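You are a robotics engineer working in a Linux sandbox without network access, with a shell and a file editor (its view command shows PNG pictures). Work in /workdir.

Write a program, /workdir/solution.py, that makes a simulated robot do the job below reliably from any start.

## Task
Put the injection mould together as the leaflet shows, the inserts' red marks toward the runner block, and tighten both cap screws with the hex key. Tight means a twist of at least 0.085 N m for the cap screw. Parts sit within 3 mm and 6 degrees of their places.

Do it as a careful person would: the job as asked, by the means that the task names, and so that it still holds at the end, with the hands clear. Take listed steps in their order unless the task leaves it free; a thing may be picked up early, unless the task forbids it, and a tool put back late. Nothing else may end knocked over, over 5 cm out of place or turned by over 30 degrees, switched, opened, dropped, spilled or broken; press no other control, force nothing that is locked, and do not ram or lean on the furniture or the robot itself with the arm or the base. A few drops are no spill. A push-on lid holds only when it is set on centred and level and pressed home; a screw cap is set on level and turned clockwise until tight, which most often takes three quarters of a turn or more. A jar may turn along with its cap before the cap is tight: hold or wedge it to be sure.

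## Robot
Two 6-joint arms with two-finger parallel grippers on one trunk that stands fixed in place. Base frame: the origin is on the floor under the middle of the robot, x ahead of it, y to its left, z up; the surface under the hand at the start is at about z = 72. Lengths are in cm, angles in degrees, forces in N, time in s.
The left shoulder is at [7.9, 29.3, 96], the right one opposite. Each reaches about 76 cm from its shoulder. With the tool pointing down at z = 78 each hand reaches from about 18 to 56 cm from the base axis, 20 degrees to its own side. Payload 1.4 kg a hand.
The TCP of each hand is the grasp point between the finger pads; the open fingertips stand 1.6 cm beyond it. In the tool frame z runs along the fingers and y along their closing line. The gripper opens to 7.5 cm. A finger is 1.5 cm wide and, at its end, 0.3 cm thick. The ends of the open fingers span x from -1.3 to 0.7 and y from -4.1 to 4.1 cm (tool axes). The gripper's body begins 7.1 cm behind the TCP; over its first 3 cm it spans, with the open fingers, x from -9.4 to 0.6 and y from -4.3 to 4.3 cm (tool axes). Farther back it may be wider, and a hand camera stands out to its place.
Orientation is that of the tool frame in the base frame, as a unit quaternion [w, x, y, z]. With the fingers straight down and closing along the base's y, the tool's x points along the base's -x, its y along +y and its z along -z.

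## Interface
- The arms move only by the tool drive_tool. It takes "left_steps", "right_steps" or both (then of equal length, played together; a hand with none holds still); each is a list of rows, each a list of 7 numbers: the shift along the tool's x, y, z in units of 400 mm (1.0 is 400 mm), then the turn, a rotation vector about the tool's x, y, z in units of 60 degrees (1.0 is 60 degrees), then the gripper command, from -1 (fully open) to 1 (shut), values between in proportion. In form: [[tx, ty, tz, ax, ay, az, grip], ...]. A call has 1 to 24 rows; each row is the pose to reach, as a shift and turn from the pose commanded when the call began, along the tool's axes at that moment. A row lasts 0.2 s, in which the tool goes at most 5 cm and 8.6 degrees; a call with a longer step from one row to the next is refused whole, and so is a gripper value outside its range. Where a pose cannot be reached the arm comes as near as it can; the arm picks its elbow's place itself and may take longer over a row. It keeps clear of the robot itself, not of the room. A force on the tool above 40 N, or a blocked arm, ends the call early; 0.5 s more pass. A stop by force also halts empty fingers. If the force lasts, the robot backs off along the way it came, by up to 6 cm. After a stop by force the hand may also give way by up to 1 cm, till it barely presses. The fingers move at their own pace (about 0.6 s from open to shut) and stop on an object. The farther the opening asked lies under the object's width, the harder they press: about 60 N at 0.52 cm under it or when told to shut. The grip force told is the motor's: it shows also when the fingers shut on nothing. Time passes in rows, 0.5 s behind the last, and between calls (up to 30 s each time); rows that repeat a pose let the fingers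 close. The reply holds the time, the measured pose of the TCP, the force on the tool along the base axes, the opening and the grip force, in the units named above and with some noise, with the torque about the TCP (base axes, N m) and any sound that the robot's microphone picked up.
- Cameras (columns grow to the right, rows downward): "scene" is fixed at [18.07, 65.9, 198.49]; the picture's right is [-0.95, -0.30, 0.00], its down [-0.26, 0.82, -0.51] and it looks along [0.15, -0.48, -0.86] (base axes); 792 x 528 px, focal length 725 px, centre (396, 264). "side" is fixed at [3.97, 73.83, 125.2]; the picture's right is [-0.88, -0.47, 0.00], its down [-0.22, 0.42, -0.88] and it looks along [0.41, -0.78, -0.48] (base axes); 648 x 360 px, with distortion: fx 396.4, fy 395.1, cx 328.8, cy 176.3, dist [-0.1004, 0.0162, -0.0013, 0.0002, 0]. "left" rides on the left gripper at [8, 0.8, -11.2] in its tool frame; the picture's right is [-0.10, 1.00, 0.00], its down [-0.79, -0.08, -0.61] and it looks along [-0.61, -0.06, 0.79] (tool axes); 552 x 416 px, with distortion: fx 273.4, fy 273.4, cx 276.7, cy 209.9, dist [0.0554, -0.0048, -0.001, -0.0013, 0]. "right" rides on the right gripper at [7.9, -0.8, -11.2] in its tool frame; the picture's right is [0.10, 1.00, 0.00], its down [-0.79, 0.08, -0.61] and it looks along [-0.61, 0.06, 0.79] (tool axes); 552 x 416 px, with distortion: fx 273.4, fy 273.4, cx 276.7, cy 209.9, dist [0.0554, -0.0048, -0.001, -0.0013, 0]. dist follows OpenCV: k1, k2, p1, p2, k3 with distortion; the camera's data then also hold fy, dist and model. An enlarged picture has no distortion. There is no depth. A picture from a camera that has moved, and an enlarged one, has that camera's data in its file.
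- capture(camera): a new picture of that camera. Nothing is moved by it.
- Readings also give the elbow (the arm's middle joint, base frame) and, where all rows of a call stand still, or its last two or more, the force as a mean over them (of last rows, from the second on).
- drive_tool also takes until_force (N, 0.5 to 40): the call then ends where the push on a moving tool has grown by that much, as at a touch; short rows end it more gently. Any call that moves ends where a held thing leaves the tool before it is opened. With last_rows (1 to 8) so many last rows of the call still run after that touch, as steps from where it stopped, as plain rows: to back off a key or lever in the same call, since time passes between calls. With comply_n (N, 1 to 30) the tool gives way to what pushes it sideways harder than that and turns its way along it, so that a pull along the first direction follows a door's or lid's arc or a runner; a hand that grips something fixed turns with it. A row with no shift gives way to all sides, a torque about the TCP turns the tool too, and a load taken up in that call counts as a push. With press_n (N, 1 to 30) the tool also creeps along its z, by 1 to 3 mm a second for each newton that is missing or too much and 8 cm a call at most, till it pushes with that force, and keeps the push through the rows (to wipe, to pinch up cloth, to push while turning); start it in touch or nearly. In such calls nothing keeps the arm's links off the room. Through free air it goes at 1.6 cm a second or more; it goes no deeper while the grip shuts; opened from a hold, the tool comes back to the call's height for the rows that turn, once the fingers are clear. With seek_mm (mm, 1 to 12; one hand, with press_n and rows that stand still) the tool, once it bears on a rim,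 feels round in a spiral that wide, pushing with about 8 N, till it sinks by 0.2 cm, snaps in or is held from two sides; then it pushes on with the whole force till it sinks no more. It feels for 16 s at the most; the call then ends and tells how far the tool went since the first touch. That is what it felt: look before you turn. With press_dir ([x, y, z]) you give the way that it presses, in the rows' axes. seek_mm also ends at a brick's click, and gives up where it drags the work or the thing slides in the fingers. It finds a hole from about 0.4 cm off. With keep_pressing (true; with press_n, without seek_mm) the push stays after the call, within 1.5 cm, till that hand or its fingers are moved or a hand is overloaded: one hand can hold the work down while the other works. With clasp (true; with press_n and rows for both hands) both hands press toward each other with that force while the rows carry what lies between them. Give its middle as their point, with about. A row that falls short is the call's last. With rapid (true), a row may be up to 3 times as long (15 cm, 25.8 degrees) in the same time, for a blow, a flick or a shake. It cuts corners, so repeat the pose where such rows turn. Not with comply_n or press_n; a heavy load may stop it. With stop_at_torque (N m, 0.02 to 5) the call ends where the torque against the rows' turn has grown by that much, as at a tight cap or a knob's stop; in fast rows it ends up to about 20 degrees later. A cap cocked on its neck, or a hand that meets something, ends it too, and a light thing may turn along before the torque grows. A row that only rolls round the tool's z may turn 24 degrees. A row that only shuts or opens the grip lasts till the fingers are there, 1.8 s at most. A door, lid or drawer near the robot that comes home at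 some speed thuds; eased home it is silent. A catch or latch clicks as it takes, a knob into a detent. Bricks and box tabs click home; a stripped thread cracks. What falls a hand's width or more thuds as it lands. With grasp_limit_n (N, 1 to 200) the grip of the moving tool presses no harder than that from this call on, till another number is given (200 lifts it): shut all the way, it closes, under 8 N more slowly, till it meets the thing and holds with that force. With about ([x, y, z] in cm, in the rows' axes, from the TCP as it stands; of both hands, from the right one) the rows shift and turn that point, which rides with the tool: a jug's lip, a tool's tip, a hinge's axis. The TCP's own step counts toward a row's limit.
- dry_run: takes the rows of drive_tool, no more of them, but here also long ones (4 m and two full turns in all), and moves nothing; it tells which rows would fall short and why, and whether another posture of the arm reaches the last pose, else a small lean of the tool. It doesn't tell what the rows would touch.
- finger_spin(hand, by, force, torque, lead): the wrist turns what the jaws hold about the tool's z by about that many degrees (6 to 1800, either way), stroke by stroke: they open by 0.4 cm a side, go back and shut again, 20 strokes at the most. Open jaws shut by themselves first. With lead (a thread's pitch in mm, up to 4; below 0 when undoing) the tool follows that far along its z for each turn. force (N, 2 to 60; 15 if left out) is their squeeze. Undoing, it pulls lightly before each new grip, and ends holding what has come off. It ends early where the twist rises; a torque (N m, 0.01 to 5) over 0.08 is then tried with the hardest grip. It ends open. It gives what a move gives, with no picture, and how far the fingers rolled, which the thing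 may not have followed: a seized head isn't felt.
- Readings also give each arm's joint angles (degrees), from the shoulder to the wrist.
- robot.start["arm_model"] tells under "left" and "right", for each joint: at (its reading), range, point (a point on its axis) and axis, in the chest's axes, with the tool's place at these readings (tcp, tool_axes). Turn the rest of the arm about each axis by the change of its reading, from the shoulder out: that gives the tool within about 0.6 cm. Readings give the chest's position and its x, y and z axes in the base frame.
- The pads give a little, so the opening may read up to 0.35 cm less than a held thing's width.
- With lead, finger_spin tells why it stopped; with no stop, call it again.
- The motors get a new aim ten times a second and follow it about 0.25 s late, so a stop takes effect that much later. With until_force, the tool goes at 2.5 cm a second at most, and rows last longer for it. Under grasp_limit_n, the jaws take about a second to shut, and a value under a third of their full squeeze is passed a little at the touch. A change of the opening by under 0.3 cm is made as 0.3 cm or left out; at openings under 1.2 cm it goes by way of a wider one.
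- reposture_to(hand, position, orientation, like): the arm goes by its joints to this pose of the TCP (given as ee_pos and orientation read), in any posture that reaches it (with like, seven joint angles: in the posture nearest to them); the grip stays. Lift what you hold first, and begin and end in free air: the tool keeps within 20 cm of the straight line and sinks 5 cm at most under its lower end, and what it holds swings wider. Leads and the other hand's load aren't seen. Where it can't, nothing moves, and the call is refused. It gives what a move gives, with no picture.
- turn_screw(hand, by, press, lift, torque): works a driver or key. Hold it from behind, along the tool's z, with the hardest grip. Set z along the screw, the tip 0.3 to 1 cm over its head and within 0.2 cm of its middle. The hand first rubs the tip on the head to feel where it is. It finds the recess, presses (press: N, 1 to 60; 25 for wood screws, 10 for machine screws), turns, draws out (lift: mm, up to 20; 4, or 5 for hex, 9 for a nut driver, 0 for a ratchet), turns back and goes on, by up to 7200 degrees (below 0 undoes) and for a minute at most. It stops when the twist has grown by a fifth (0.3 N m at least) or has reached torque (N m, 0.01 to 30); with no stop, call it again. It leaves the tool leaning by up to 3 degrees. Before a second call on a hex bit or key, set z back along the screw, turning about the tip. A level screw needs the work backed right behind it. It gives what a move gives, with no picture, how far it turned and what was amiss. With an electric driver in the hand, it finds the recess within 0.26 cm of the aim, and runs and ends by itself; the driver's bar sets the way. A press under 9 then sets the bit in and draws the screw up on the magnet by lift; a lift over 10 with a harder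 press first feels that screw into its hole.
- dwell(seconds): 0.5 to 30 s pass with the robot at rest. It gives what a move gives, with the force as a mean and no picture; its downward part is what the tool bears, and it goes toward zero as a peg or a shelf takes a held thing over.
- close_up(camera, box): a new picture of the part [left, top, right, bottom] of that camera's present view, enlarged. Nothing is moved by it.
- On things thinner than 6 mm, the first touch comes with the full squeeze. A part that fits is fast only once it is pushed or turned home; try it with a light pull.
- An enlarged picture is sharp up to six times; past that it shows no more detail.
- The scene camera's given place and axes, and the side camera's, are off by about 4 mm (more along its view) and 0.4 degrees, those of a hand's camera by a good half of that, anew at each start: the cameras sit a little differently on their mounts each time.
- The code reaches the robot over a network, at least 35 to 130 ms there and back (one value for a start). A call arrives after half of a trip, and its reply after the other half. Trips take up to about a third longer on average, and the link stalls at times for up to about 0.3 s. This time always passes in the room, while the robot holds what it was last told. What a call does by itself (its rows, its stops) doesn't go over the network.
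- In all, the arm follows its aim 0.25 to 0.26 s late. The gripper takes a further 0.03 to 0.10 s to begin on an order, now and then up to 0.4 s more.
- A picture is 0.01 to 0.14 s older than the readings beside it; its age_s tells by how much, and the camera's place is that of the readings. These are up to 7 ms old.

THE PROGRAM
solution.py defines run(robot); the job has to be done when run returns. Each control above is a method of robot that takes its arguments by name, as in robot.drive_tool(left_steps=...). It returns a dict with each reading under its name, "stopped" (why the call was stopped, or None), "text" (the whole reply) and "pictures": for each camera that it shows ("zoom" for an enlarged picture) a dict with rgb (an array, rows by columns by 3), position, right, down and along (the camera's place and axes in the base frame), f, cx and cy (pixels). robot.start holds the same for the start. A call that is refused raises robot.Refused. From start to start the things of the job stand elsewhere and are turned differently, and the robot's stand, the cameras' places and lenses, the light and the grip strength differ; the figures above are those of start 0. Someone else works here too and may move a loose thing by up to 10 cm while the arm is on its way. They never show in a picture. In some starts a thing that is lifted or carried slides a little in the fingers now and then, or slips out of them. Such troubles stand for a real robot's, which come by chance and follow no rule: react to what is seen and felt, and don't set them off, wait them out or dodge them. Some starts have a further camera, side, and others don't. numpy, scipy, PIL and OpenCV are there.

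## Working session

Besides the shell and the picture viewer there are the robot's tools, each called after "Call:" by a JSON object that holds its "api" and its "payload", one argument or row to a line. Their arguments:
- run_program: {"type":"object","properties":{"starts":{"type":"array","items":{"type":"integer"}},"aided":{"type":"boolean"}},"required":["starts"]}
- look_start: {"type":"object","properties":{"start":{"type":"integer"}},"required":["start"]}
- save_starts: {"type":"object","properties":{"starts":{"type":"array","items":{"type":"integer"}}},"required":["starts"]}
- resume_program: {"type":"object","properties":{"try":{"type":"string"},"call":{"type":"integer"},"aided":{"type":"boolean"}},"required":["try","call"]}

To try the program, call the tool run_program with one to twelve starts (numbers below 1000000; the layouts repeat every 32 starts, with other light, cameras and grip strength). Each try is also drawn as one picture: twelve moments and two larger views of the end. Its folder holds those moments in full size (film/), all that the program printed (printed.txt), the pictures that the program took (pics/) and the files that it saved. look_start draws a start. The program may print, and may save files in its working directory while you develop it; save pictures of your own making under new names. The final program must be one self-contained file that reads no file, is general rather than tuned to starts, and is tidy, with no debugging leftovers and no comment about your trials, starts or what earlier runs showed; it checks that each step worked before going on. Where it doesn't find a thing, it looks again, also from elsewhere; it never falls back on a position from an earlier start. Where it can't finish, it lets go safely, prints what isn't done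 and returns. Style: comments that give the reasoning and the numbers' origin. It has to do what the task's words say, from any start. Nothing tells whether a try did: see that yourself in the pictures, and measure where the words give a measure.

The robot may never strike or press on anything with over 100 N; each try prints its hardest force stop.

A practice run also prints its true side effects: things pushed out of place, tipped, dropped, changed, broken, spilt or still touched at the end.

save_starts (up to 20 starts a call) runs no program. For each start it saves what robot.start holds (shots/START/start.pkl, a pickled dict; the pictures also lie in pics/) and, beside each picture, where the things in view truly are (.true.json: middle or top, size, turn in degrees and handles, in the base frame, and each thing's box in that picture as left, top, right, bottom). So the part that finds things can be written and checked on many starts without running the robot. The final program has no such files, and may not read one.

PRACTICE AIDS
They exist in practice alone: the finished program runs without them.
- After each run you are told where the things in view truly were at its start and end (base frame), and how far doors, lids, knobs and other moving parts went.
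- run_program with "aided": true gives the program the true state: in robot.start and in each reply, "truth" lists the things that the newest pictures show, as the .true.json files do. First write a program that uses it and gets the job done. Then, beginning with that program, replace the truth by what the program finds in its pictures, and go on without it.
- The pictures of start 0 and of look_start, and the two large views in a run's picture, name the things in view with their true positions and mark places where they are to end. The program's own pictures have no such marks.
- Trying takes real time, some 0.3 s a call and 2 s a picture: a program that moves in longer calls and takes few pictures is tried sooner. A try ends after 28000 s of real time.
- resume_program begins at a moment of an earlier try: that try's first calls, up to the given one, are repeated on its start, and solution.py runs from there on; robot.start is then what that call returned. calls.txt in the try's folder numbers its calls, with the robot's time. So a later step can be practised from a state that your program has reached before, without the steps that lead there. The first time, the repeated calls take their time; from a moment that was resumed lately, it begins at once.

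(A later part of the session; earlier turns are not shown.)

```bash
cd /workdir; cat src/25_kinds.py src/30_vision.py
```

```text
# ---------------------------------------------------------------- how each kind is held and laid down

class Grasp:
    """A tool pose G in a part's frame: the point `pad` of the tool meets the part's axis at
    `height`. A lean above 0 lowers the gripper's body, one below 0 its camera. Cost weighs
    the grasp in a plan, and `mould` is what is added for fitting the part with it."""

    def __init__(self, width, height, pad=(0, 0, 1.1), yaw=0, lean=0, cost=0.0, mould=None, about=np.eye(4)):
        self.G = about @ pose(rot(yaw * Z) @ rot(lean * Y) @ DOWN, height * Z) @ inv(shift(pad))
        self.width, self.cost = width, cost
        self.mould = (lean / 14) ** 2 if mould is None else mould


NEVER = 1e3
OFF_MIDDLE = 4      # the cost of taking a rod near its end, as it has to be where something lies beside its middle


class Kind:
    """Turns are the moves that leave the part as it was; rests the ways in which it can be laid
    down, and falls further ones in which it may be found; homes its places in the racks. Drop is
    how far over its seat it is let go, where the fingers can't follow it all the way."""

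    def __init__(self, name, shape, turns, grasps, weight, rests=(np.eye(4),), falls=(), homes=(), drop=0.0):
        self.name, self.shape, self.grasps, self.weight, self.rests, self.homes = name, shape, grasps, weight, rests, homes
        self.turns, self.drop = np.array(turns), drop
        self.round = len(turns) > 4
        corners = np.concatenate([s.corners for s in shape.solids])
        self.middle = (corners.min(0) + corners.max(0)) / 2
        self.radius = np.linalg.norm(corners - self.middle, axis=1).max()
        self.skin = np.concatenate([np.linspace(a, b, int(norm(b - a) / 0.3) + 2) for s in shape.solids
                                    for a, b in s.corners[ConvexHull(s.corners).simplices[:, :2]]])
        self.points = np.r_[corners[::1 + len(corners) // 50], shape.edges[::30, :3], self.skin[::1 + len(self.skin) // 23]]
        self.lies, self.fallen = self.turned(rests), self.turned(falls)
        self.ups = np.concatenate([(rest @ self.turns)[:, 2, :3] for rest in (*rests, *falls)])

    def turned(self, rests):
        """Every way of lying so on a level top, in turns that move no point by over 0.45 cm."""
        lies = []
        for rest in rests:
            alike = np.isclose((rest @ self.turns)[:, 2, :3], rest[2, :3], atol=0.01).all(1).sum()
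            count = 1 if alike > 4 else max(int(14 * self.radius), 30) // alike
            lies += [turn(360 / alike * k / count * Z) @ rest for k in range(count)]
        return np.reshape(lies, (-1, 4, 4))


def about_axis(count):
    return [turn(360 * k / count * Z) for k in range(count)]


def lying(radius, length, slope=0.0):
    """A rod laid down, its foot toward +x."""
    return shift(0, 0, radius) @ turn((slope - 90) * Y) @ shift(0, 0, -length / 2)


def leaning(radius, length):
    """A rod that has fallen against something."""
    return [shift(0, 0, length / 2 * np.sin(slope * RAD)) @ lying(radius * np.cos(slope * RAD), length, slope) for slope in (22, 42, 62)]


def rod_grasps(radius, middle, top=None, yaw=0, cost=0.0):
    """For a rod that lies: the fingers' lowest corner reaches to 0.1 cm over the table. The hand can lean
    50 degrees toward the camera's side before it meets the table. Taken so at its top, the rod can be
    stood up by leaning the hand the other way for the rest of the quarter turn."""
    grasps = []
    for way, slant in itertools.product((1, -1), (-50, -42, -35, -18, 0, 18, 35)):
        lean, down = slant + 90 * way, (-np.sin(slant * RAD), np.cos(slant * RAD))
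        corner = 0.6 if slant < 0 else -0.5
        x = (corner - (radius - 0.1) * down[0]) * min(1.0, abs(slant) / 50)
        pad = x, 0, 1.6 - (radius - 0.1 - (corner - x) * down[0]) / down[1]
        stands = top is not None and 0 < lean < 60
        grasps.append(Grasp(2 * radius, top if stands else middle, pad, yaw, lean, cost, 4 + abs(lean - 48) / 8 if stands else NEVER))
    return grasps


def pin_kind(name, radius, length, chamfer, depth, weight, holes=()):
    """Depth is how far the fingers reach down a pin that stands."""
    standing = [Grasp(2 * radius, length - depth + 0.5, lean=lean) for lean in (0, 12, 25, -15, -30, -45)]
    flip = turn_about(length / 2 * Z, rot(180 * Y))
    return Kind(name, pin_shape(radius, length, chamfer), about_axis(24) + [flip @ S for S in about_axis(24)],
                standing + rod_grasps(radius, length / 2, length - 0.45) + rod_grasps(radius, length - 0.5, cost=OFF_MIDDLE), weight,
                [np.eye(4), lying(radius, length)], leaning(radius, length), [shift(*hole, HOLE_FLOOR) for hole in holes])


def block_grasps(*size):
    """Across each pair of faces and from all round, the pads 0.7 cm from the middle toward the
    hand: so the fingertips stay clear of the table, and of the bolster when the block is home."""
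    grasps = []
    for R, lean in itertools.product([rot(90 * k * Z) for k in range(4)] + [rot(90 * X), rot(-90 * X)], range(-180, 180, 15)):
        toward = R @ rot(lean * Y) @ Z
        pad = np.minimum(np.array(size) / 2 - 0.5, 0.7) * np.clip(toward / 0.7, -1, 1) ** 3 + size[2] / 2 * Z
        grasps.append(Grasp(np.abs(R[:, 1]) @ size, 0, lean=lean, mould=(lean / 10) ** 2, about=pose(R, pad)))
    return grasps


def on_sides(half, axis):
    return [shift(0, 0, half) @ turn(90 * way * axis) @ shift(0, 0, -1.2) for way in (1, -1)]


def upside_down(height):
    return shift(0, 0, height) @ turn(180 * Y)


LEANS = (0, 15, -15, -28, -40, -46, -51)
# Weights (N) are those of steel, brass and copper of these sizes; the plate's is from the sag that it causes.
BRASS = pin_kind("brass sprue pin", 0.4, 3.4, 0.1, 1.0, 0.15, PIN_RACK_HOLES)
CORE = pin_kind("core pin", 0.4, 2.6, 0.1, 0.9, 0.1)
PILLAR = pin_kind("guide pillar", 0.6, 5.6, 0.15, 1.8, 0.5, PILLAR_RACK_HOLES)
PILLAR.shape.polished = True
RUNNER = Kind("runner block", runner_shape(), about_axis(2), block_grasps(2.2, 4.2, 2.4), 1.8,
              [np.eye(4), on_sides(1.1, Y)[0]], [upside_down(2.4), on_sides(2.1, X)[0]])
INSERT = Kind("cavity insert", insert_shape(), about_axis(1), block_grasps(4.2, 4.2, 2.4), 3.2,
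              [np.eye(4), *on_sides(2.1, Y)], [upside_down(2.4), *on_sides(2.1, X)])
PLATE = Kind("mould plate", plate_shape(), about_axis(2),
             [Grasp(5.6, 0.75 + abs(lean) / 200, yaw=90, lean=lean) for lean in LEANS], 4.3)
SCREW = Kind("cap screw", screw_shape(), about_axis(24),
             rod_grasps(0.5, 3.4, 3.4) + [Grasp(1.0, 3.4, (0, 0, 1.35), lean=lean) for lean in (0, 15, -15)]
             + rod_grasps(0.3, 2.0, cost=OFF_MIDDLE) + rod_grasps(0.3, 0.8, cost=OFF_MIDDLE), 0.1,
             [lying(0.39, 3.7, 4.8)], leaning(0.3, 3.7), drop=0.6)
BUSH = Kind("sprue bush", bush_shape(), about_axis(24), [Grasp(2.6, 2.2, lean=lean) for lean in LEANS], 0.6,
            homes=[shift(-7.5, -30.5, SCREW_RACK_TOP - 1.4)])
RING = Kind("locating ring", ring_shape(), about_axis(24),
            [Grasp(4.8, 0.7 + abs(lean) / 200, lean=lean) for lean in LEANS], 1.0)
KEY_HOME = pose(np.array([X, Z, -Y]).T, (-0.67, -24.23, 1.57))
KEY = Kind("hex key", key_shape(), about_axis(1), rod_grasps(0.27, 5.8, yaw=90) + rod_grasps(0.27, 2.5, yaw=90, cost=OFF_MIDDLE), 0.25,
           [lying(0.27, KEY_LENGTH) @ turn(90 * way * Z) for way in (1, -1)], homes=[KEY_HOME])
# For work the key is taken on its rests with the hand leaning about 30 degrees, and stood up by leaning it the other
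# way. Rolled toward the robot, the hand reaches rests that are farther off, and its body still clears the mat.
WORKING_GRASPS = [Grasp(0.55, 4.7, (0, 0, 1.2), yaw, lean) for yaw, lean in ((-75, -58), (-70, -62), (-65, -62), (-62, -66))]
PARTS = [BRASS, RUNNER] + [INSERT] * 2 + [CORE] * 4 + [PILLAR] * 4 + [PLATE] + [SCREW] * 2 + [BUSH, RING, KEY]


class Part(Body):
    """T is None while it isn't known where the part is; doubt is T's covariance."""

    def __init__(self, kind, T=None):
        super().__init__(kind.shape, T)
        self.kind, self.doubt = kind, spread(0.1, 0.1, 0.05, 1, 1, 1)
        self.fitted = self.lost = False
        self.only_view = None      # the one picture that it was found in, where that leaves its pose in doubt

    def middle(self):
        return at(self.T, self.kind.middle)

    def points(self):
        return at(self.T, self.kind.points)

    def has_fallen(self):
        return (self.kind.ups @ self.T[2, :3]).argmax() >= len(self.kind.rests) * len(self.kind.turns)
# ---------------------------------------------------------------- fitting shapes to a picture

class View:
    """A picture with its lens and the camera's pose T (x right, y down, z along the view)."""

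    def __init__(self, picture, T=None):
        self.rgb = np.ascontiguousarray(picture["rgb"])
        self.height, self.width = self.rgb.shape[:2]
        self.f = np.array([picture["f"], picture.get("fy", picture["f"])], float)
        self.centre = np.array([picture["cx"], picture["cy"]], float) - 0.5   # to pixel indices
        self.dist = np.array(picture.get("dist", [0] * 5), float)
        self.T = given_pose(picture) if T is None else T
        self.smooth = cv2.GaussianBlur(self.rgb.astype(np.float32), (0, 0), 0.7)
        grey = self.rgb[::2].mean(2, dtype=np.float32)
        self.grain = 0.3 + 0.6 * float(np.median(np.abs(grey[:, 2:] - grey[:, :-2])))
        self.hiders = []       # bodies that ride with the camera, posed in its axes

    def pixels(self, local):
        x, y = (local[:, :2] / np.maximum(local[:, 2:], 0.5)).T
        k1, k2, p1, p2, _ = self.dist
        r2 = x * x + y * y
        gain = 1 + np.minimum(r2, 3) * (k1 + k2 * np.minimum(r2, 3))
        return np.c_[x * gain + 2 * p1 * x * y + p2 * (r2 + 2 * x * x),
                     y * gain + p1 * (r2 + 2 * y * y) + 2 * p2 * x * y] * self.f + self.centre

    def project(self, points):
        return self.pixels(at(inv(self.T), np.atleast_2d(points)))

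    def inside(self, uv, border=0):
        return ((uv > border) & (uv < np.array([self.width, self.height]) - 1 - border)).all(-1)

    def rays(self, uv):
        K = np.array([[self.f[0], 0, self.centre[0]], [0, self.f[1], self.centre[1]], [0, 0, 1]])
        flat = cv2.undistortPoints(np.asarray(uv, float).reshape(-1, 1, 2), K, self.dist).reshape(-1, 2)
        return unit(np.c_[flat, np.ones(len(flat))] @ self.T[:3, :3].T)

    def on_level(self, uv, z):
        """Where the rays through these pixels meet the level z."""
        rays = self.rays(uv)
        return self.T[:3, 3] + rays * ((z - self.T[2, 3]) / np.minimum(rays[:, 2], -0.02))[:, None]

    def scale(self, point):
        """Pixels per cm at a point."""
        return self.f[0] / max(at(inv(self.T), point)[2], 1.0)

    def hidden(self, points, bodies, own=None):
        """Which points are hidden behind bodies, or behind what rides with the camera."""
        hidden = np.zeros(len(points), bool)
        placed = [(b, b.T) for b in bodies] + [(b, self.T @ b.T) for b in self.hiders]
        rays = unit(points - self.T[:3, 3])
        for body, T in placed:
            margin = -0.025 if body is own else body.margin
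            back = inv(T)
            for solid in body.shape.solids:
                centre = at(T, solid.centre) - self.T[:3, 3]
                near = ~hidden & (centre @ centre - (rays @ centre) ** 2 < (solid.radius + abs(margin)) ** 2)
                if near.any():
                    hidden[near] = solid.hides(at(back, points[near]), at(back, self.T[:3, 3]), margin)
        return hidden

    def sample(self, uv, image=None):
        uv = uv.astype(np.float32)
        return cv2.remap(self.smooth if image is None else image, uv[..., 0], uv[..., 1],
                         cv2.INTER_LINEAR, borderMode=cv2.BORDER_REPLICATE)


def given_pose(picture):
    axes = np.array([picture["right"], picture["down"], picture["along"]], float).T
    u, _, vt = np.linalg.svd(axes)
    return pose(u @ vt, picture["position"])


class Outline:
    """The edge points of one body that a view shows, some four pixels apart."""

    def __init__(self, view, body, others, most=450):
        self.view, self.body, self.swell = view, body, 0.0
        self.edges = body.shape.seen_from(at(inv(body.T), view.T[:3, 3]))
        self.locate()
        keep = view.inside(self.uv, 3) & (self.local[:, 2] > 1)
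        self.spacing = spacing = max(4.0, self.length[keep].sum() / (1.5 * most))
        travelled = np.floor(np.cumsum(np.where(keep, np.minimum(self.length, spacing), 0)) / spacing)
        keep &= np.diff(travelled, prepend=-1) > 0
        self.edges = self.edges[keep]
        if len(self.edges):
            self.edges = self.edges[~view.hidden(at(body.T, self.edges[:, :3]), [body] + others, body)]
        self.locate()
        if len(self.edges) and body.shape.black:
            behind = view.T[:3, 3] + 100 * view.rays(self.uv + self.normal * (1 + 0.03 * view.scale(body.T[:3, 3])))
            self.edges = self.edges[~view.hidden(behind, [body], body)]
            self.locate()

    def locate(self):
        view, E = self.view, self.edges
        self.T = inv(view.T) @ self.body.T
        self.local = at(self.T, E[:, :3])
        self.uv = view.pixels(self.local)
        along = (view.pixels(self.local + 0.01 * E[:, 3:6] @ self.T[:3, :3].T) - self.uv) * 100
        out = view.pixels(self.local + 0.01 * E[:, 6:9] @ self.T[:3, :3].T) - self.uv
        self.length = np.linalg.norm(along, axis=1) * E[:, 10]
        self.along = unit(along)
        self.normal = np.c_[self.along[:, 1], -self.along[:, 0]]
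        self.normal *= np.where((self.normal * out).sum(1) < 0, -1, 1)[:, None]
        self.origin, self.direction = self.uv, self.normal

    def search(self, reach):
        """Finds the picture's edges across each point, to a fraction of a pixel."""
        self.locate()
        steps = np.arange(-reach - 2, reach + 3)
        grid = self.uv[:, None] + steps[:, None] * self.normal[:, None]
        profile = sum(self.view.sample(grid + k * self.along[:, None]) for k in (-1.3, 0, 1.3)) / 3
        slope = (profile[:, 2:] - profile[:, :-2]) / 2
        size = np.sqrt((slope ** 2).mean(2))
        left, mid, right = size[:, :-2], size[:, 1:-1], size[:, 2:]
        self.offsets = steps[2:-2] + 0.5 * (left - right) / np.minimum(left - 2 * mid + right, -1e-6)
        # Shadows and reflections change slowly; a true edge stands out of the grain
        # and is a few per cent of the brightness at least.
        floor = 0.8 * self.view.grain + 0.012 * profile[:, 2:-2].mean(2)
        self.strength = np.where((mid >= left) & (mid > right), np.clip(1 - floor / (mid + 1e-6), 0, 1), 0)
        self.strength *= np.where(slope[:, 1:-1, 1] * self.edges[:, 9:10] < -0.6 * mid, 0.1, 1)

    def residuals(self, width):
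        """Distance (pixels) of each point to its likeliest edge, and the trust in it."""
        self.T = inv(self.view.T) @ self.body.T
        self.local = at(self.T, self.edges[:, :3])
        moved = ((self.view.pixels(self.local) - self.origin) * self.direction).sum(1)
        gaps = self.offsets - moved[:, None] - self.swell
        trust = self.strength / (1 + (gaps / width) ** 2) ** 2
        best = (np.arange(len(gaps)), trust.argmax(1))
        return gaps[best], trust[best]

    def judge(self):
        """Marks the points that lie on an edge. A polished thing that stands shows none against
        the green mat, except at its top; those points are left out."""
        gaps, trust = self.residuals(3.0)
        good = (np.abs(gaps) < 1.3) & (trust > 0.25)
        red, green, blue = self.view.sample((self.uv + 3 * self.normal)[None])[0].T
        heights = at(self.body.T, self.edges[:, :3])[:, 2]
        keep = good | (heights > heights.max() - 1.3) | (green < 0.54 * (red + blue)) | (not self.body.shape.polished)
        self.edges, self.good = self.edges[keep], good[keep]
        self.locate()

    def slopes(self):
        """How a twist of the camera, and one of the body, moves each point across its edge."""
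        x, y, z = self.local.T
        nx, ny = (self.direction * self.view.f).T
        g = np.c_[nx / z, ny / z, -(nx * x + ny * y) / z ** 2]
        own = g @ self.T[:3, :3]
        return -np.c_[g, np.cross(self.local, g) * RAD], np.c_[own, np.cross(self.edges[:, :3], own) * RAD]


def edge_response(view, level):
    """The picture's slopes at 1 / level of its size, each cut to a length of about one."""
    small = cv2.resize(view.smooth, None, fx=1 / level, fy=1 / level, interpolation=cv2.INTER_AREA)
    small = cv2.GaussianBlur(np.log(small + 25), (0, 0), 0.8)
    gx, gy = (cv2.Sobel(small, cv2.CV_32F, *d, scale=1 / 8) for d in ((1, 0), (0, 1)))
    channel = (gx * gx + gy * gy).argmax(2)[..., None]
    g = np.dstack([np.take_along_axis(d, channel, 2) for d in (gx, gy)])
    return g / (np.linalg.norm(g, axis=2, keepdims=True) + 0.03)


def best_shift(view, outlines, reach, response=None):
    """The shift in the picture, up to reach pixels, that lays the outlines best on
    its edges, and the mean response there."""
    level = int(np.clip(round(reach / 12), 1, 4))
    response = edge_response(view, level) if response is None else response
    every = max(1, sum(len(o.uv) for o in outlines) // 250)
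    uv, normal, shade = (np.concatenate(v)[::every] for v in zip(*[(o.uv, o.normal, o.edges[:, 9]) for o in outlines]))
    if len(uv) < 6:
        return np.zeros(2), 0.0
    n = int(reach / level) + 1
    padded = np.pad(response, ((n + 1, n + 1), (n + 1, n + 1), (0, 0)))
    total = np.zeros((2 * n + 1, 2 * n + 1), np.float32)
    for (u, v), direction, sign in zip(np.round((uv + 0.5) / level + 0.5).astype(int), normal.astype(np.float32), shade):
        across = padded[v:v + 2 * n + 1, u:u + 2 * n + 1] @ direction
        total += (np.abs(across) if sign == 0 else np.maximum(across * sign, 0)) ** 2
    grid = np.arange(-n, n + 1)
    v, u = np.unravel_index((total * (1 - 0.12 * np.add.outer(grid ** 2, grid ** 2) / n ** 2)).argmax(), total.shape)
    return np.array([u - n, v - n], float) * level, float(total[v, u]) / len(uv)


def fit(views, bodies, mover, expected, tie, others=(), reach=8):
    """Moves the mover (the one view, or the one body) till the bodies' edges lie on the pictures'.
    Tie is the inverse covariance of its expected pose; others only hide things. Returns what
    the pictures alone say of that pose, as an inverse covariance."""
    for distance in [d for d in (reach, reach // 2) if d > 4] + [4, 3]:
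        if distance in (reach, 4):
            outlines = [Outline(v, b, [o for o in list(bodies) + list(others) if o is not b]) for v in views for b in bodies]
            outlines = [o for o in outlines if len(o.edges)]
        for outline in outlines:
            outline.search(distance)
        for width in np.geomspace(0.7 * distance, max(0.8, 0.25 * distance), 4):
            H, g = np.zeros((6, 6)), -tie @ twist(inv(expected) @ mover.T)
            for outline in outlines:
                gaps, trust = outline.residuals(width)
                J = outline.slopes()[0 if mover is outline.view else 1]
                # Neighbours along an edge err together: each counts as a pixel off.
                trust = trust / max(1.0, 0.5 * width) ** 2
                # Light and a shape's small errors move all its edges outward or inward alike. That is taken
                # out, or a pin that looks 0.1 mm too thick would seem 2 mm too near.
                share = trust / (trust.sum() + (0.25 + 0.006 * outline.view.scale(outline.body.T[:3, 3])) ** -2)
                gaps = gaps + outline.swell
                outline.swell = share @ gaps
                trusted = (J - share @ J).T * trust
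                H += trusted @ J
                g += trusted @ gaps
            mover.T = mover.T @ from_twist(np.linalg.solve(H + tie, g))
    for body in bodies:
        body.seen, body.match, body.length = 0, 0.0, 0.0
    for outline in outlines:
        outline.judge()
        outline.body.seen, outline.body.match = len(outline.good), float(outline.good.mean())
        outline.body.length = len(outline.good) * outline.spacing / outline.view.scale(outline.body.T[:3, 3])
    for view in views:
        view.outlines = [o for o in outlines if o.view is view]
    return H


def align(view, bodies, covariance, others, camera=False):
    """Fits the camera (with camera=True) to bodies of known place, or else the one body
    given, from a guess that is uncertain by this covariance. Returns the number of edge
    points that found their edge, their share, and what the picture tells of the camera."""
    mover = view if camera else bodies[0]
    outlines = [Outline(view, b, [o for o in bodies + others if o is not b]) for b in bodies]
    outlines = [o for o in outlines if len(o.edges)]
    if sum(len(o.edges) for o in outlines) < 10:
        return 0, 0.0, None
    J = np.concatenate([o.slopes()[0 if camera else 1] for o in outlines])
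    reach = 4 + 2.5 * np.sqrt(((J @ covariance) * J).sum(1).max())     # pixels, two and a half sigmas
    expected, tie = mover.T, np.linalg.inv(covariance)
    if reach > 10:
        gaps = np.concatenate([o.normal for o in outlines]) @ best_shift(view, outlines, min(reach, 140))[0]
        mover.T = expected @ from_twist(np.linalg.solve(J.T @ J / 20 + tie, J.T @ gaps / 20))
    information = fit([view], bodies, mover, expected, tie, others, int(min(reach, 14)))
    good = sum(b.seen * b.match for b in bodies)
    return good, good / max(1, sum(b.seen for b in bodies)), information
```

```bash
cd /workdir; cat src/40_arm.py src/45_room.py src/47_plan.py
```

```text
# ---------------------------------------------------------------- one arm

# The chain of robot.start["arm_model"] in closed form. Joints: 0 turns the shoulder,
# 1 and 2 lift upper arm and forearm, 3 and 4 pitch and yaw the wrist, 5 rolls the hand.
UPPER_ARM, FOREARM, FOREARM_RISE, WRIST_DROP = 26.4, 24.5, 6.0, 7.4
TCP_FROM_WRIST = pose(DOWN, (-4.4, 0, -16.63))
JOINT_AXES = (2, 1, 1, 1, 0, 2)
LOWEST = np.array([-120, -60, 19, -86, -86, -116.0])    # the elbow is straight at 14
HIGHEST = np.array([120, 110, 170, 86, 86, 116.0])

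# Measured joint by joint. Friction keeps a sliding joint so many degrees behind its aim, and
# more for each N m that it bears; a load that the motors don't know of bends it by SOFTNESS.
FRICTION, FRICTION_PER_LOAD = np.array([0.5, 0.63, 1.1, 1.5, 1.15, 1.05]), np.array([0, 0.15, 0, 0.34, 0.85, 0])
SOFTNESS = np.array([0.7, 0.7, 0.55, 4.4, 3.5, 5.7])
ARM_WEIGHTS = [(2, (8, 0, 4), 10), (3, (2, 0, -4), 4), (6, (-3, 0, -12), 9)]     # link, place on it, N
# A joint at rest is moved finely by a jerk of one row: it goes JERK_GAIN of what that exceeds JERK_FLOOR by.
JERK_FLOOR = np.array([[0.7, 3.0, 1.4, 1.8, 1.35, 1.3], [0.7, 2.2, 1.4, 1.55, 1.35, 1.3]])    # backward, forward
JERK_GAIN = np.array([0.3, 0.35, 0.5, 0.35, 0.3, 0.35])
ROW_UNITS = np.array([40, 40, 40, 60, 60, 60.0])
# What the arm's fitted errors leave unexplained (cm, degrees), and the way over which it changes.
LOCAL_ERROR, LOCAL_RANGE = np.array([0.12] * 3 + [0.25] * 3), 25.0


def links(side, q):
    """The frames of the six links and of the tool, in the base frame."""
    offsets = [(6, 30 * side, 96), (2, 0, 0), (0, 0, UPPER_ARM), (FOREARM, 0, FOREARM_RISE), (0, 0, -WRIST_DROP), (0, 0, 0)]
    frames = [np.eye(4)]
    for axis, angle, offset in zip(JOINT_AXES, q - (0, 0, 90, 90, 0, 0), offsets):
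        frames.append(frames[-1] @ pose(rot(angle * np.eye(3)[axis]), offset))
    return frames[1:] + [frames[-1] @ TCP_FROM_WRIST]


def joints_for(side, T):
    """The joint angles, elbow up, for tool poses in the base frame. Out of reach, the elbow is at its limit."""
    wrist = T @ inv(TCP_FROM_WRIST)
    R, (x, y, z) = wrist[..., :3, :3], np.moveaxis(wrist[..., :3, 3] - (6, 30 * side, 96), -1, 0)
    swivel = np.arctan2(y, x)
    c, s = np.cos(swivel)[..., None], np.sin(swivel)[..., None]
    ahead, across = c * R[..., 0, :] + s * R[..., 1, :], c * R[..., 1, :] - s * R[..., 0, :]
    pitch = np.arctan2(ahead[..., 2], R[..., 2, 2])
    x, z = np.hypot(x, y) - 2 + WRIST_DROP * np.sin(pitch), z + WRIST_DROP * np.cos(pitch)
    forearm = np.hypot(FOREARM, FOREARM_RISE)
    c = (x * x + z * z - UPPER_ARM ** 2 - forearm ** 2) / (2 * UPPER_ARM * forearm)
    straight = np.arctan2(FOREARM_RISE, FOREARM)
    bend = np.clip(np.arccos(np.clip(c, -1, 1)), LOWEST[2] * RAD - straight, HIGHEST[2] * RAD - straight)
    lift = np.arctan2(x, z) - np.arctan2(forearm * np.sin(bend), UPPER_ARM + forearm * c)
    elbow = bend + straight
    return np.stack([swivel, lift, elbow, pitch + np.pi - lift - elbow, np.arcsin(np.clip(-across[..., 2], -1, 1)),
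                     np.arctan2(across[..., 0], across[..., 1])], -1) / RAD


def leeway(q):
    """Degrees to the nearest joint's limit, below 0 where a pose is out of reach."""
    return np.minimum(q - LOWEST, HIGHEST - q).min(-1) - 0.01


def slopes(function, size):
    """How each of a function's arguments twists the pose that it returns."""
    back = inv(function(np.zeros(size)))
    return np.array([twist(back @ function(step)) / 0.01 for step in 0.01 * np.eye(size)]).T


class Arm:
    """Drives one arm, and keeps track of where its tool truly is in the station's frame.

    The motors' readings are some degrees off. A Kalman filter, fed by the hand's camera,
    holds the robot's place at the station, an offset for each joint, and a local remainder.
    """

    def __init__(self, robot, name):
        self.robot, self.name, self.side = robot, name, 1 if name == "left" else -1
        self.parked = np.array([25.0 * self.side, -5, 115, 65, 0, 0])     # drawn in at its own side, 15 cm over the table
        self.read(robot.start)
        self.lens = robot.start["pictures"][name]
        self.mount = inv(self.flange(self.q)) @ given_pose(self.lens)
        self.base, self.offsets, self.local = np.eye(4), np.zeros(6), np.zeros(6)
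        self.doubt = np.diag(np.r_[2, 2, 0.4, 0.6, 0.6, 1.5, 1, 1.5, 2, 3, 3, 3.5, LOCAL_ERROR] ** 2)
        self.seen_at, self.unrest = self.q, 0.0             # play and flex change at every move
        self.located = False
        self.aim, self.grip = None, -1.0
        self.floor = JERK_FLOOR.copy()                      # learnt in use
        self.held, self.held_width = None, 0.0
        self.grasp = self.gripped = None                    # the held part's pose in the tool's frame, now and at first

    # ---- where the arm is

    def read(self, reply):
        self.reply = reply
        angles, side = reply[self.name + "_joint angles"], self.side
        q = np.array([-side * angles[0], angles[1], angles[3], angles[4], side * (angles[5] - 90), side * angles[6]])
        # The angles come in tenths of a degree; the TCP's reading is finer.
        T = self.flange(q)
        J = T[:3, :3] @ slopes(lambda d: self.flange(q + d), 6)[:3]
        gap = np.array(reply[self.name + "_ee_pos"]) - T[:3, 3]
        self.q = q + J.T @ np.linalg.solve(J @ J.T + 0.15 * np.eye(3), gap)
        self.opening = reply[self.name + "_opening"]

    def flange(self, q):
        """The tool's pose as the robot reckons it."""
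        return links(self.side, q)[-1]

    def tool(self, q=None, change=np.zeros(18)):
        """The tool's true pose, now or at other readings."""
        q = self.q if q is None else q
        shoulder = shift(6, 30 * self.side, 96)
        base = self.base @ shoulder @ from_twist(change[:6]) @ inv(shoulder)
        return base @ self.flange(q + self.offsets + change[6:12]) @ from_twist(self.local + change[12:])

    def joints(self, T):
        """The readings at which the tool truly is at T (one pose or many)."""
        return joints_for(self.side, inv(self.base) @ T @ inv(from_twist(self.local))) - self.offsets

    def camera(self):
        return self.tool() @ self.mount

    def camera_doubt(self):
        """The covariance of the camera's pose, and how the filter's state moves that pose."""
        moved = twist(inv(self.flange(self.seen_at)) @ self.flange(self.q))
        fade = np.exp(-(norm(moved[:3]) + 0.25 * norm(moved[3:])) / LOCAL_RANGE - self.unrest)
        self.seen_at, self.unrest = self.q, 0.01
        self.local = self.local * fade
        scale = np.r_[np.ones(12), np.full(6, fade)]
        self.doubt = self.doubt * np.outer(scale, scale)
        self.doubt[12:, 12:] += np.diag(LOCAL_ERROR ** 2) * (1 - fade ** 2)
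        H = slopes(lambda change: self.tool(change=change) @ self.mount, 18)
        return H @ self.doubt @ H.T, H

    def correct(self, seen, information, covariance, H):
        """Takes in a camera pose that was fitted with this covariance as its tie."""
        gain = self.doubt @ H.T @ np.linalg.inv(covariance)
        change = gain @ twist(inv(self.camera()) @ seen)
        after = np.linalg.inv(np.linalg.inv(covariance) + information / 2)
        self.doubt = self.doubt - gain @ (covariance - after) @ gain.T
        shoulder = shift(6, 30 * self.side, 96)
        self.base = self.base @ shoulder @ from_twist(change[:6]) @ inv(shoulder)
        self.offsets, self.located = self.offsets + change[6:12], True
        self.local = twist(inv(self.base @ self.flange(self.q + self.offsets)) @ seen @ inv(self.mount))

    # ---- driving

    def call(self, control, **arguments):
        try:
            return getattr(self.robot, control)(**arguments)
        except self.robot.Refused as refusal:
            raise Setback(f"the robot refused {control}: {refusal}") from None

    def relax(self):
        """Sets the aim to where the arm stands. Rows count from the aim, so it has to be known.
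        Where that is refused, it is taken to be about there already, as it is after a stop."""
        T, self.aim, self.unrest = self.flange(self.q), self.q, self.unrest + 1
        x, y, z, w = Rotation.from_matrix(T[:3, :3]).as_quat().tolist()
        with suppress(Setback):
            self.read(self.call("reposture_to", hand=self.name, position=T[:3, 3].tolist(), orientation=[w, x, y, z],
                                like=self.reply[self.name + "_joint angles"]))

    def loads(self, q):
        """The torques (N m) that the arm's own weight, and what it holds, put on the joints."""
        frames = links(self.side, q + self.offsets)

        def torques(link, place, weight):
            point = at(frames[link], place)
            return np.array([-weight * np.cross(F[:3, axis], point - F[:3, 3])[2] / 100 * (joint <= link)
                             for joint, (F, axis) in enumerate(zip(frames, JOINT_AXES))])
        held = torques(6, at(self.grasp, self.held.kind.middle), self.held.kind.weight) if self.held else 0
        return sum(torques(*w) for w in ARM_WEIGHTS), held

    def friction(self):
        return FRICTION + FRICTION_PER_LOAD * np.abs(sum(self.loads(self.q)))

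    def sag(self, q):
        """How far the joints give: the motors carry all but a twentieth of the arm, and nothing of its load."""
        own, held = self.loads(q)
        return SOFTNESS * (own / 20 + held)

    def drive(self, aims, **options):
        """Plays joint aims, a row each, or more where a step is too long. False if it was stopped or fell short."""
        if self.aim is None:
            self.relax()
        limit = (3 if options.get("rapid") else 1) * np.array([4.7, 8.2])
        rows = [self.aim]
        self.unrest += 0.15 if options.get("rapid") else 0.6
        for aim in aims:
            aim = np.clip(aim - self.sag(aim), LOWEST - 1.5, HIGHEST + 1.5)
            step = twist(inv(self.flange(rows[-1])) @ self.flange(aim))
            parts = int(max(norm(step[:3]) / limit[0], norm(step[3:]) / limit[1])) + 1
            rows += list(np.linspace(rows[-1], aim, parts + 1)[1:])
        for k in range(1, len(rows), 24):
            back = inv(self.flange(self.aim))
            steps = [[*(twist(back @ self.flange(q)) / ROW_UNITS).tolist(), self.grip] for q in rows[k:k + 24]]
            self.aim = None
            self.read(self.call("drive_tool", **{self.name + "_steps": steps}, **options))
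            if not self.reply["stopped"] and "out of reach" not in self.reply["text"]:
                self.aim = rows[k:k + 24][-1]
            if self.held is not None and self.opening < self.held_width - 0.25:
                part, self.held = self.held, None
                part.T = self.tool() @ self.grasp
                raise Setback(f"the {part.kind.name} has slipped out of the fingers")
            if self.aim is None:
                return False
        return True

    def follow(self, path, **options):
        """Goes along a path of joint angles, each joint's aim ahead by its friction."""
        path = np.array([self.q] + list(path))
        way = np.sign(np.diff(path, axis=0)) * (np.abs(path - path[0]).max(0) > 0.1)
        aims = path[1:] + way * self.friction()
        return self.drive([*aims, aims[-1], path[-1]], **options)

    def arrive(self, path, within):
        """Follows a path, and makes sure that the hand is no more than so many cm short of its end."""
        begin, end = self.tool()[:3, 3], self.tool(path[-1])[:3, 3]
        if not self.follow(path) and self.reply["stopped"]:
            raise Setback(f"the {self.name} arm was stopped: {self.reply['stopped']}")
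        short = end - self.tool()[:3, 3]
        if short @ unit(end - begin) > within or norm(short) > 2.8:
            self.relax()
            raise Setback(f"the {self.name} arm is caught on something")

    def line(self, T, step):
        """Joint angles along the straight line to T, a step (cm) apart."""
        begin = self.tool()
        change = twist(inv(begin) @ T)
        n = int(max(norm(change[:3]), norm(change[3:]) / 4) / step) + 1
        poses = np.array([begin @ from_twist(change * k / n) for k in range(1, n + 1)])
        return np.clip(self.joints(poses), LOWEST, HIGHEST)

    def jerk(self, change):
        """Moves the joints by about so much, and learns from how far they went."""
        before, way = self.q, np.sign(change) * (np.abs(change) > 0.015)
        floor = ((change > 0).astype(int), range(6))
        wanted = np.minimum(np.abs(change), 0.5)
        self.drive([before + way * (self.floor[floor] + wanted / JERK_GAIN), before + way * wanted], rapid=True)
        went = (self.q - before) * way
        short = (wanted - went) / JERK_GAIN + 0.15 * (went < 0.02)
        self.floor[floor] += 0.35 * np.clip(short, -0.7, 0.7) * np.abs(way)
        self.floor += 0.03 * (JERK_FLOOR - self.floor)

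    def sweep(self, point):
        """How each joint moves a point of the tool (cm a degree), and turns the tool about the upright."""
        T = self.tool()
        J = slopes(lambda d: self.tool(self.q + d) @ shift(point), 6)
        return np.r_[T[:3, :3] @ J[:3], [T[2, :3] @ J[3:]]]

    def miss(self, T, point):
        """How far a point of the tool is from its place at T, and how far the tool is turned."""
        now = self.tool()
        return np.r_[at(T, point) - at(now, point), rotvec(T[:3, :3] @ now[:3, :3].T)[2]]

    def nudge(self, miss, sweep, within):
        """One jerk of the wrist against a miss (two ways and a turn), unless that is within the tolerance."""
        tolerance = np.array(within)[[0, 0, 1]]
        miss, J = miss / tolerance, sweep[:, 3:] / tolerance[:, None]
        if max(norm(miss[:2]), abs(miss[2])) < 1:
            return False
        change = np.linalg.solve(J.T @ J + weights(2, 2, 2), J.T @ miss)
        self.jerk(np.r_[0, 0, 0, change * (np.abs(change) * np.linalg.norm(J, axis=0) > 0.35)])
        return True

    def set_grip(self, opening, **options):
        """The gripper may begin half a second late, so this waits till the fingers are there or stand still."""
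        self.grip = float(np.clip(1 - opening / 3.75, -1, 1))
        self.drive([self.q], **options)
        for _ in range(3):
            before = self.opening
            if abs(before - opening) > 0.2:
                self.drive([self.q])
            if abs(self.opening - before) < 0.05:
                break

    # ---- looking

    def picture(self, points=None, border=1.0):
        """A picture of the hand's camera, enlarged round some points if they are given."""
        if points is None:
            picture = self.call("capture", camera=self.name)["pictures"][self.name]
        else:
            whole = View(self.lens, self.camera())
            uv, size = whole.project(points), np.array([whole.width, whole.height])
            extent = uv.max(0) - uv.min(0) + 2 * border * whole.scale(np.mean(points, 0))
            half = size / 2 * np.clip((extent / size).max(), 1 / 6, 1)
            middle = np.clip((uv.max(0) + uv.min(0)) / 2, half, size - half)
            corners = np.r_[middle - half, middle + half].round().astype(int).tolist()
            picture = self.call("close_up", camera=self.name, box=corners)["pictures"]["zoom"]
        view = View(picture, self.camera())
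        view.hiders = [Body(hand_shape(round(self.opening, 1)), inv(self.mount), margin=0.12)]
        return view
# ---------------------------------------------------------------- keeping clear

# What stands round the station, in its frame and a little enlarged: the trolley's tray
# that overhangs the table, the leaflet on its stand, and the wall.
FURNITURE = [box((7, 90), (50.5, 110), (33, 42)), box((10, 90), (58, 110), (-5, 42)),
             Solid([(x, y, z) for y in (-27, 25) for x, z in ((22.5, -1), (35.5, 27), (50, 27), (50, -1))]),
             box(span(90), (-90, -59.2), (-5, 90))]
# The beam that carries the arms, the mast on it and the shoulders, in the base frame.
TRUNK = ([box((-7, 16.6), span(43), (80, 86)), box((-7, 6), span(6), (86, 170))]
         + [box((0, 12.5), span(5.5, 30 * side), (86, 101)) for side in (1, -1)])
# Balls that cover the arm: the link, the place on it, and the radius.
ARM_BALLS = ([(1, (0, 0, z), 4.5) for z in (19, 26.4)] + [(2, (x, 0, 6), 3.8) for x in (4, 9, 14, 19)]
             + [(3, (0, 0, 0), 4.2), (3, (6, 0, -WRIST_DROP), 3.8), (4, (0, 0, 0), 3.5), (5, (0, 0, -4), 3.3)])


@functools.lru_cache(None)
def hand_points(opening, side):
    """Points on the hand, each with the room that it needs: more far from the fingertips,
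    since an error in the hand's lean shows there."""
    rim = np.array([(0.6, -6.1, 2.9), (0.6, -3.5, 1.75), (0.6, -1.13, 0.77), (0.6, 1.6, 0.3), (-0.5, 1.6, 0.3), (-1.4, 0.7, 0.45),
                    (-3.05, -1.7, 0.9), (-5.1, -3.5, 1.2), (-7, -4.5, 1.2), (-9.4, -5.1, 1.0)])
    rim = np.r_[rim, (rim[1:] + rim[:-1]) / 2]
    points = [(x, way * (opening / 2 + t), z) for x, z, thickness in rim for t in (0, thickness) for way in (-1, 1)]
    points += itertools.product((-9.4, -6, -2.5, 0.6), (-5, -2.5, 0, 2.5, 5), (-7,))
    points += itertools.product((-9.4, 0.6), (-5, 5), (-10,))
    points = np.array(points)
    room = 0.04 * np.linalg.norm(points - (0, 0, 1.6), axis=1)
    camera = [(8.3, 0.8 * side, -11.5, 1.9), (5, 0.5 * side, -11.5, 0.9)]
    return np.r_[np.c_[points, room], camera]


def arm_balls(arm, q):
    frames = links(arm.side, q + arm.offsets)
    return np.array([[*at(arm.base, at(frames[link], place)), radius] for link, place, radius in ARM_BALLS])


class Surroundings:
    """All that one arm, with what it holds, has to keep clear of. Alone, it counts on the other arm's making way."""

    def __init__(self, bench, arm, ignore=None, alone=False):
        self.arm = arm
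        other = bench.other(arm)
        parts = [p for p in bench.parts if p.T is not None and p is not ignore and p is not arm.held]
        self.ground = Crowd([(s, np.eye(4)) for s in bench.mat.shape.solids])
        self.things = Crowd([(s, b.T) for b in [bench.racks, bench.bolster] + parts for s in b.shape.solids]
                            + [(s, np.eye(4)) for s in FURNITURE] + [(s, arm.base) for s in TRUNK])
        self.small = np.concatenate([p.points() for p in parts] + [at(bench.racks.T, bench.racks.shape.edges[::12, :3])])
        q = other.parked if alone else other.q
        hand = at(other.tool(q), [(-4.4, 0, -7), (0, 0, -1), (8, 0, -11)])
        self.balls = np.r_[arm_balls(other, q), np.c_[hand, (7, 5, 3)]]

    def room(self, q, opening, load=True):
        """How far (cm) the arm at these readings is from the ground, and from all else."""
        arm, opening = self.arm, round(opening, 1)
        T, hand = arm.tool(q), hand_points(opening, arm.side)
        balls = np.r_[np.c_[at(T, hand[:, :3]), hand[:, 3]], arm_balls(arm, q) + (0, 0, 0, 0.5)]
        if load and arm.held is not None:
            balls = np.r_[balls, np.pad(at(T @ arm.grasp, arm.held.kind.points), ((0, 0), (0, 1)))]
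        centres, radii = balls[:, :3], balls[:, 3]
        near = at(inv(T), self.small[np.linalg.norm(self.small - T[:3, 3], axis=1) < 14])
        room = [(self.things.clearance(centres) - radii).min(),
                (np.linalg.norm(centres[::3, None] - self.balls[:, :3], axis=2) - radii[::3, None] - self.balls[:, 3]).min() - 3]
        room += [s.clearance(near).min() for s in hand_shape(opening).solids if len(near)]
        return (self.ground.clearance(centres) - radii).min(), min(room)

    def passable(self, a, b, margin=1.6):
        """Whether the straight way between two sets of joint angles is free. The margin covers the
        lag and play of a moving arm; where an end is tighter, the way may not be tighter still."""
        n = int(np.abs((b - a) * (1, 1, 0.8, 0.5, 0.4, 0.25)).sum() / 2) + 2
        way, begin = np.linspace(a, b, n + 1), min(*self.room(a, self.arm.opening), 0)
        for k in sorted(range(1, n), key=lambda k: -(k & -k)):      # coarse to fine
            if min(self.room(way[k], self.arm.opening)) < min(margin, begin + 0.3 * k, 0.3 * (n - k)):
                return False
        return True

    def route(self, goal):
        """Joint angles to pass through on the way to the goal, or None."""
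        arm = self.arm
        if self.passable(arm.q, goal):
            return [goal]
        ways = [[arm.joints(shift(0, 0, rise) @ arm.tool(q)) for q in (arm.q, goal)] for rise in (3, 6, 10, 15)]
        chance = np.random.default_rng(0)
        for size in np.linspace(0.3, 2, 150):
            # Drawing the upper arm back both lifts the hand and brings it in.
            change = size * chance.normal((0, -12, 3, 0, 0, 0), (6, 10, 10, 12, 6, 12))
            ways.append([arm.q + change, goal + change] if chance.random() < 0.6 else [(arm.q + goal) / 2 + 1.5 * change])
        for way in ways:
            way = [q for q in way if leeway(q) > 0 and min(self.room(q, arm.opening)) > 1.6]
            if way and all(self.passable(a, b) for a, b in zip([arm.q] + way, way + [goal])):
                return way + [goal]
        return None
# ---------------------------------------------------------------- which hand, which grasp, and where to change it

HOVER = 3.5        # the hand comes down and goes up over this height, straight
CARRY_COST = 6     # of one more picking up and setting down, against the costs below


# Where the hand can't come square to a part, it may come askew: the closing jaws turn the part, or the soft wrist gives.
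SKEW_COST = 15
SKEWS = ([pose(rot(7 * way), 0.2 * Z) for way in circle(1.0, n=4)] + [turn(angle * Z) for angle in (-15, 15)])


class Move:
    """One carry: the part's pose at either end is turned so that the grasp fits it as it is.
    The hand takes the part as if that lay at `seems`."""

    def __init__(self, arm, grasp, begin, end, opening, last, seems=None):
        self.arm, self.grasp, self.begin, self.end, self.opening, self.last = arm, grasp, begin, end, opening, last
        self.approach = grasp.G if seems is None else inv(begin) @ seems @ grasp.G


def pose_costs(arm, T):
    """Favours an upright hand with level jaws, and joints well inside their ranges."""
    lean = np.arccos(np.clip(-T[..., 2, 2], -1, 1)) / RAD
    sideways = np.arcsin(np.clip(T[..., 2, 1], -1, 1)) / RAD
    q = arm.joints(T)
    spare = np.minimum(leeway(q), leeway(arm.joints(shift(0, 0, HOVER) @ T)))
    cost = (lean / 35) ** 2 + (sideways / 14) ** 2 + 3 * np.clip(1 - spare / 14, 0, 1) ** 2 + 0.3 * (q[..., 5] / 90) ** 2
    cost += (np.maximum(60 - q[..., 2], 0) / 6) ** 2     # a nearly straight elbow swings far for a small step
    lowest = (T[..., 2, :] @ np.array([(-9.4, 0, -5.1, 1), (9.5, 0, -10, 1)]).T).min(-1) - 5 * np.abs(T[..., 2, 1])
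    return np.where((spare > 2) & (lean < 62) & (np.abs(sideways) < 24) & (lowest > TABLE), cost, NEVER)


def hand_room(around, T, width):
    """The widest useful opening for taking or leaving a part at this tool pose, and the cost of
    being cramped or of having something in the camera's way."""
    heights = [around.arm.joints(shift(0, 0, rise) @ T) for rise in (0, HOVER / 2, HOVER)]
    best, shut = (NEVER, None), around.room(heights[0], width, load=False)
    sight = np.linspace([around.arm.tool(q) @ around.arm.mount[:, 3] for q in heights], T @ np.r_[PADS, 1], 24)
    blind = 8 * (around.things.clearance(sight[:-2, :, :3].reshape(-1, 3)).min() < 0.25)
    for spare, cost in ((1.8, blind), (1.2, blind + 1), (0.7, blind + 4)):
        opening = min(width + spare, 7.5)
        ground, room = np.min([around.room(q, opening, load=False) for q in heights] + [shut], 0)
        if ground > -0.35 and room > 0.02:      # a fingertip that meets the table only makes the grip shallower
            best = min(best, (cost + 4 * max(0.0, 1 - room / 0.5) + 60 * max(0.0, -0.15 - ground), opening), key=lambda b: b[0])
            if room > 0.5 and ground > -0.15:
                break
    return best


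def stopovers(bench, part, count=4):
    """Poses on the mat for laying a part down: clear of all else, and handy for the arms."""
    things = Crowd([(s, b.T) for b in [bench.racks, bench.bolster] + bench.lying_about(part) for s in b.shape.solids])
    grid = np.array([(x, y, 0.3) for x in np.arange(-13, 14) for y in np.arange(-39, 40)])
    edge = np.minimum(np.minimum(grid[:, 0] - MAT_X[0], MAT_X[1] - grid[:, 0]), MAT_Y[1] - np.abs(grid[:, 1]))
    room = np.minimum(things.clearance(grid), edge + 1) - min(part.kind.radius, 4)
    ahead = at(inv(bench.arms[0].base), grid)
    far = np.max([np.hypot(ahead[:, 0] - 6, ahead[:, 1] - 30 * side) for side in (1, -1)], 0)
    score = np.minimum(room, 4.5) - 0.25 * np.maximum(far - 46, 0) - 0.5 * np.maximum(29 - ahead[:, 0], 0)
    score[room < 1] = -NEVER
    spots = []
    while len(spots) < count and score.max() > -NEVER:
        spots.append(grid[score.argmax()] * (1, 1, 0))
        score[np.linalg.norm(grid - spots[-1], axis=1) < 7] = -NEVER
    poses = [shift(spot) @ S @ rest for spot, rest in itertools.product(spots, part.kind.rests)
             for S in about_axis(1 if part.kind.round and abs(rest[2, 2]) > 0.9 else 12)]
    return [T for T in poses if things.clearance(at(T, part.kind.skin)).min() > 1]


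def plan_moves(bench, part, goal, shunned=()):
    """The cheapest carries, four at most, that take the part to the goal; None if there are none.
    Reach is tested for all poses at once, room only for those that a plan would use."""
    kind = part.kind
    begins = [part.T] + [shift(part.middle()) @ skew @ shift(-part.middle()) @ part.T for skew in SKEWS]
    stops, end = begins + [goal] + stopovers(bench, part), len(begins)
    ways = list(itertools.product(bench.arms, kind.grasps))
    poses = np.array(stops)[:, None] @ kind.turns                    # stop, turn
    cost = np.stack([pose_costs(arm, poses @ grasp.G) + grasp.cost / 2 for arm, grasp in ways], 1)
    if kind is not KEY:
        cost[end] += np.array([grasp.mould for _, grasp in ways])[:, None]
    cost[end, :, poses[end, :, 2, 2] * goal[2, 2] < 0] = NEVER
    cost[:end] += 3 * np.array([list(shunned).count(way) for way in ways])[:, None]
    cost[1:end] += SKEW_COST
    around = {arm: Surroundings(bench, arm, ignore=part, alone=True) for arm in bench.arms}
    openings = {}
    for _ in range(1500):
        best = cost.min(2)                                           # stop, way
        reached, came = np.where(np.arange(len(stops)) < end, 0, np.inf), {}
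        for _ in range(4):
            leaving = reached[:, None] + best
            arriving = leaving.min(0) + best + CARRY_COST
            for stop in np.flatnonzero(arriving.min(1) < reached - 1e-6):
                way = arriving[stop].argmin()
                came[stop] = (leaving[:, way].argmin(), way)
            reached = np.minimum(reached, arriving.min(1))
        if reached[end] >= NEVER:
            return None
        chain, stop = [], end
        while stop >= end:
            before, way = came[stop]
            chain.insert(0, [(s, way, cost[s, way].argmin()) for s in (before, stop)])
            stop = before
        untested = [key for ends in chain for key in ends if key not in openings]
        if not untested:
            return [Move(*ways[a[1]], poses[a[0] * (a[0] >= end), a[2]], poses[b[0], b[2]], (openings[a], openings[b]),
                         b[0] == end, poses[a[0], a[2]]) for a, b in chain]
        for key in untested:
            arm, grasp = ways[key[1]]
            cramped, openings[key] = hand_room(around[arm], poses[key[0], key[2]] @ grasp.G, grasp.width)
            cost[key] += cramped
    return None
```

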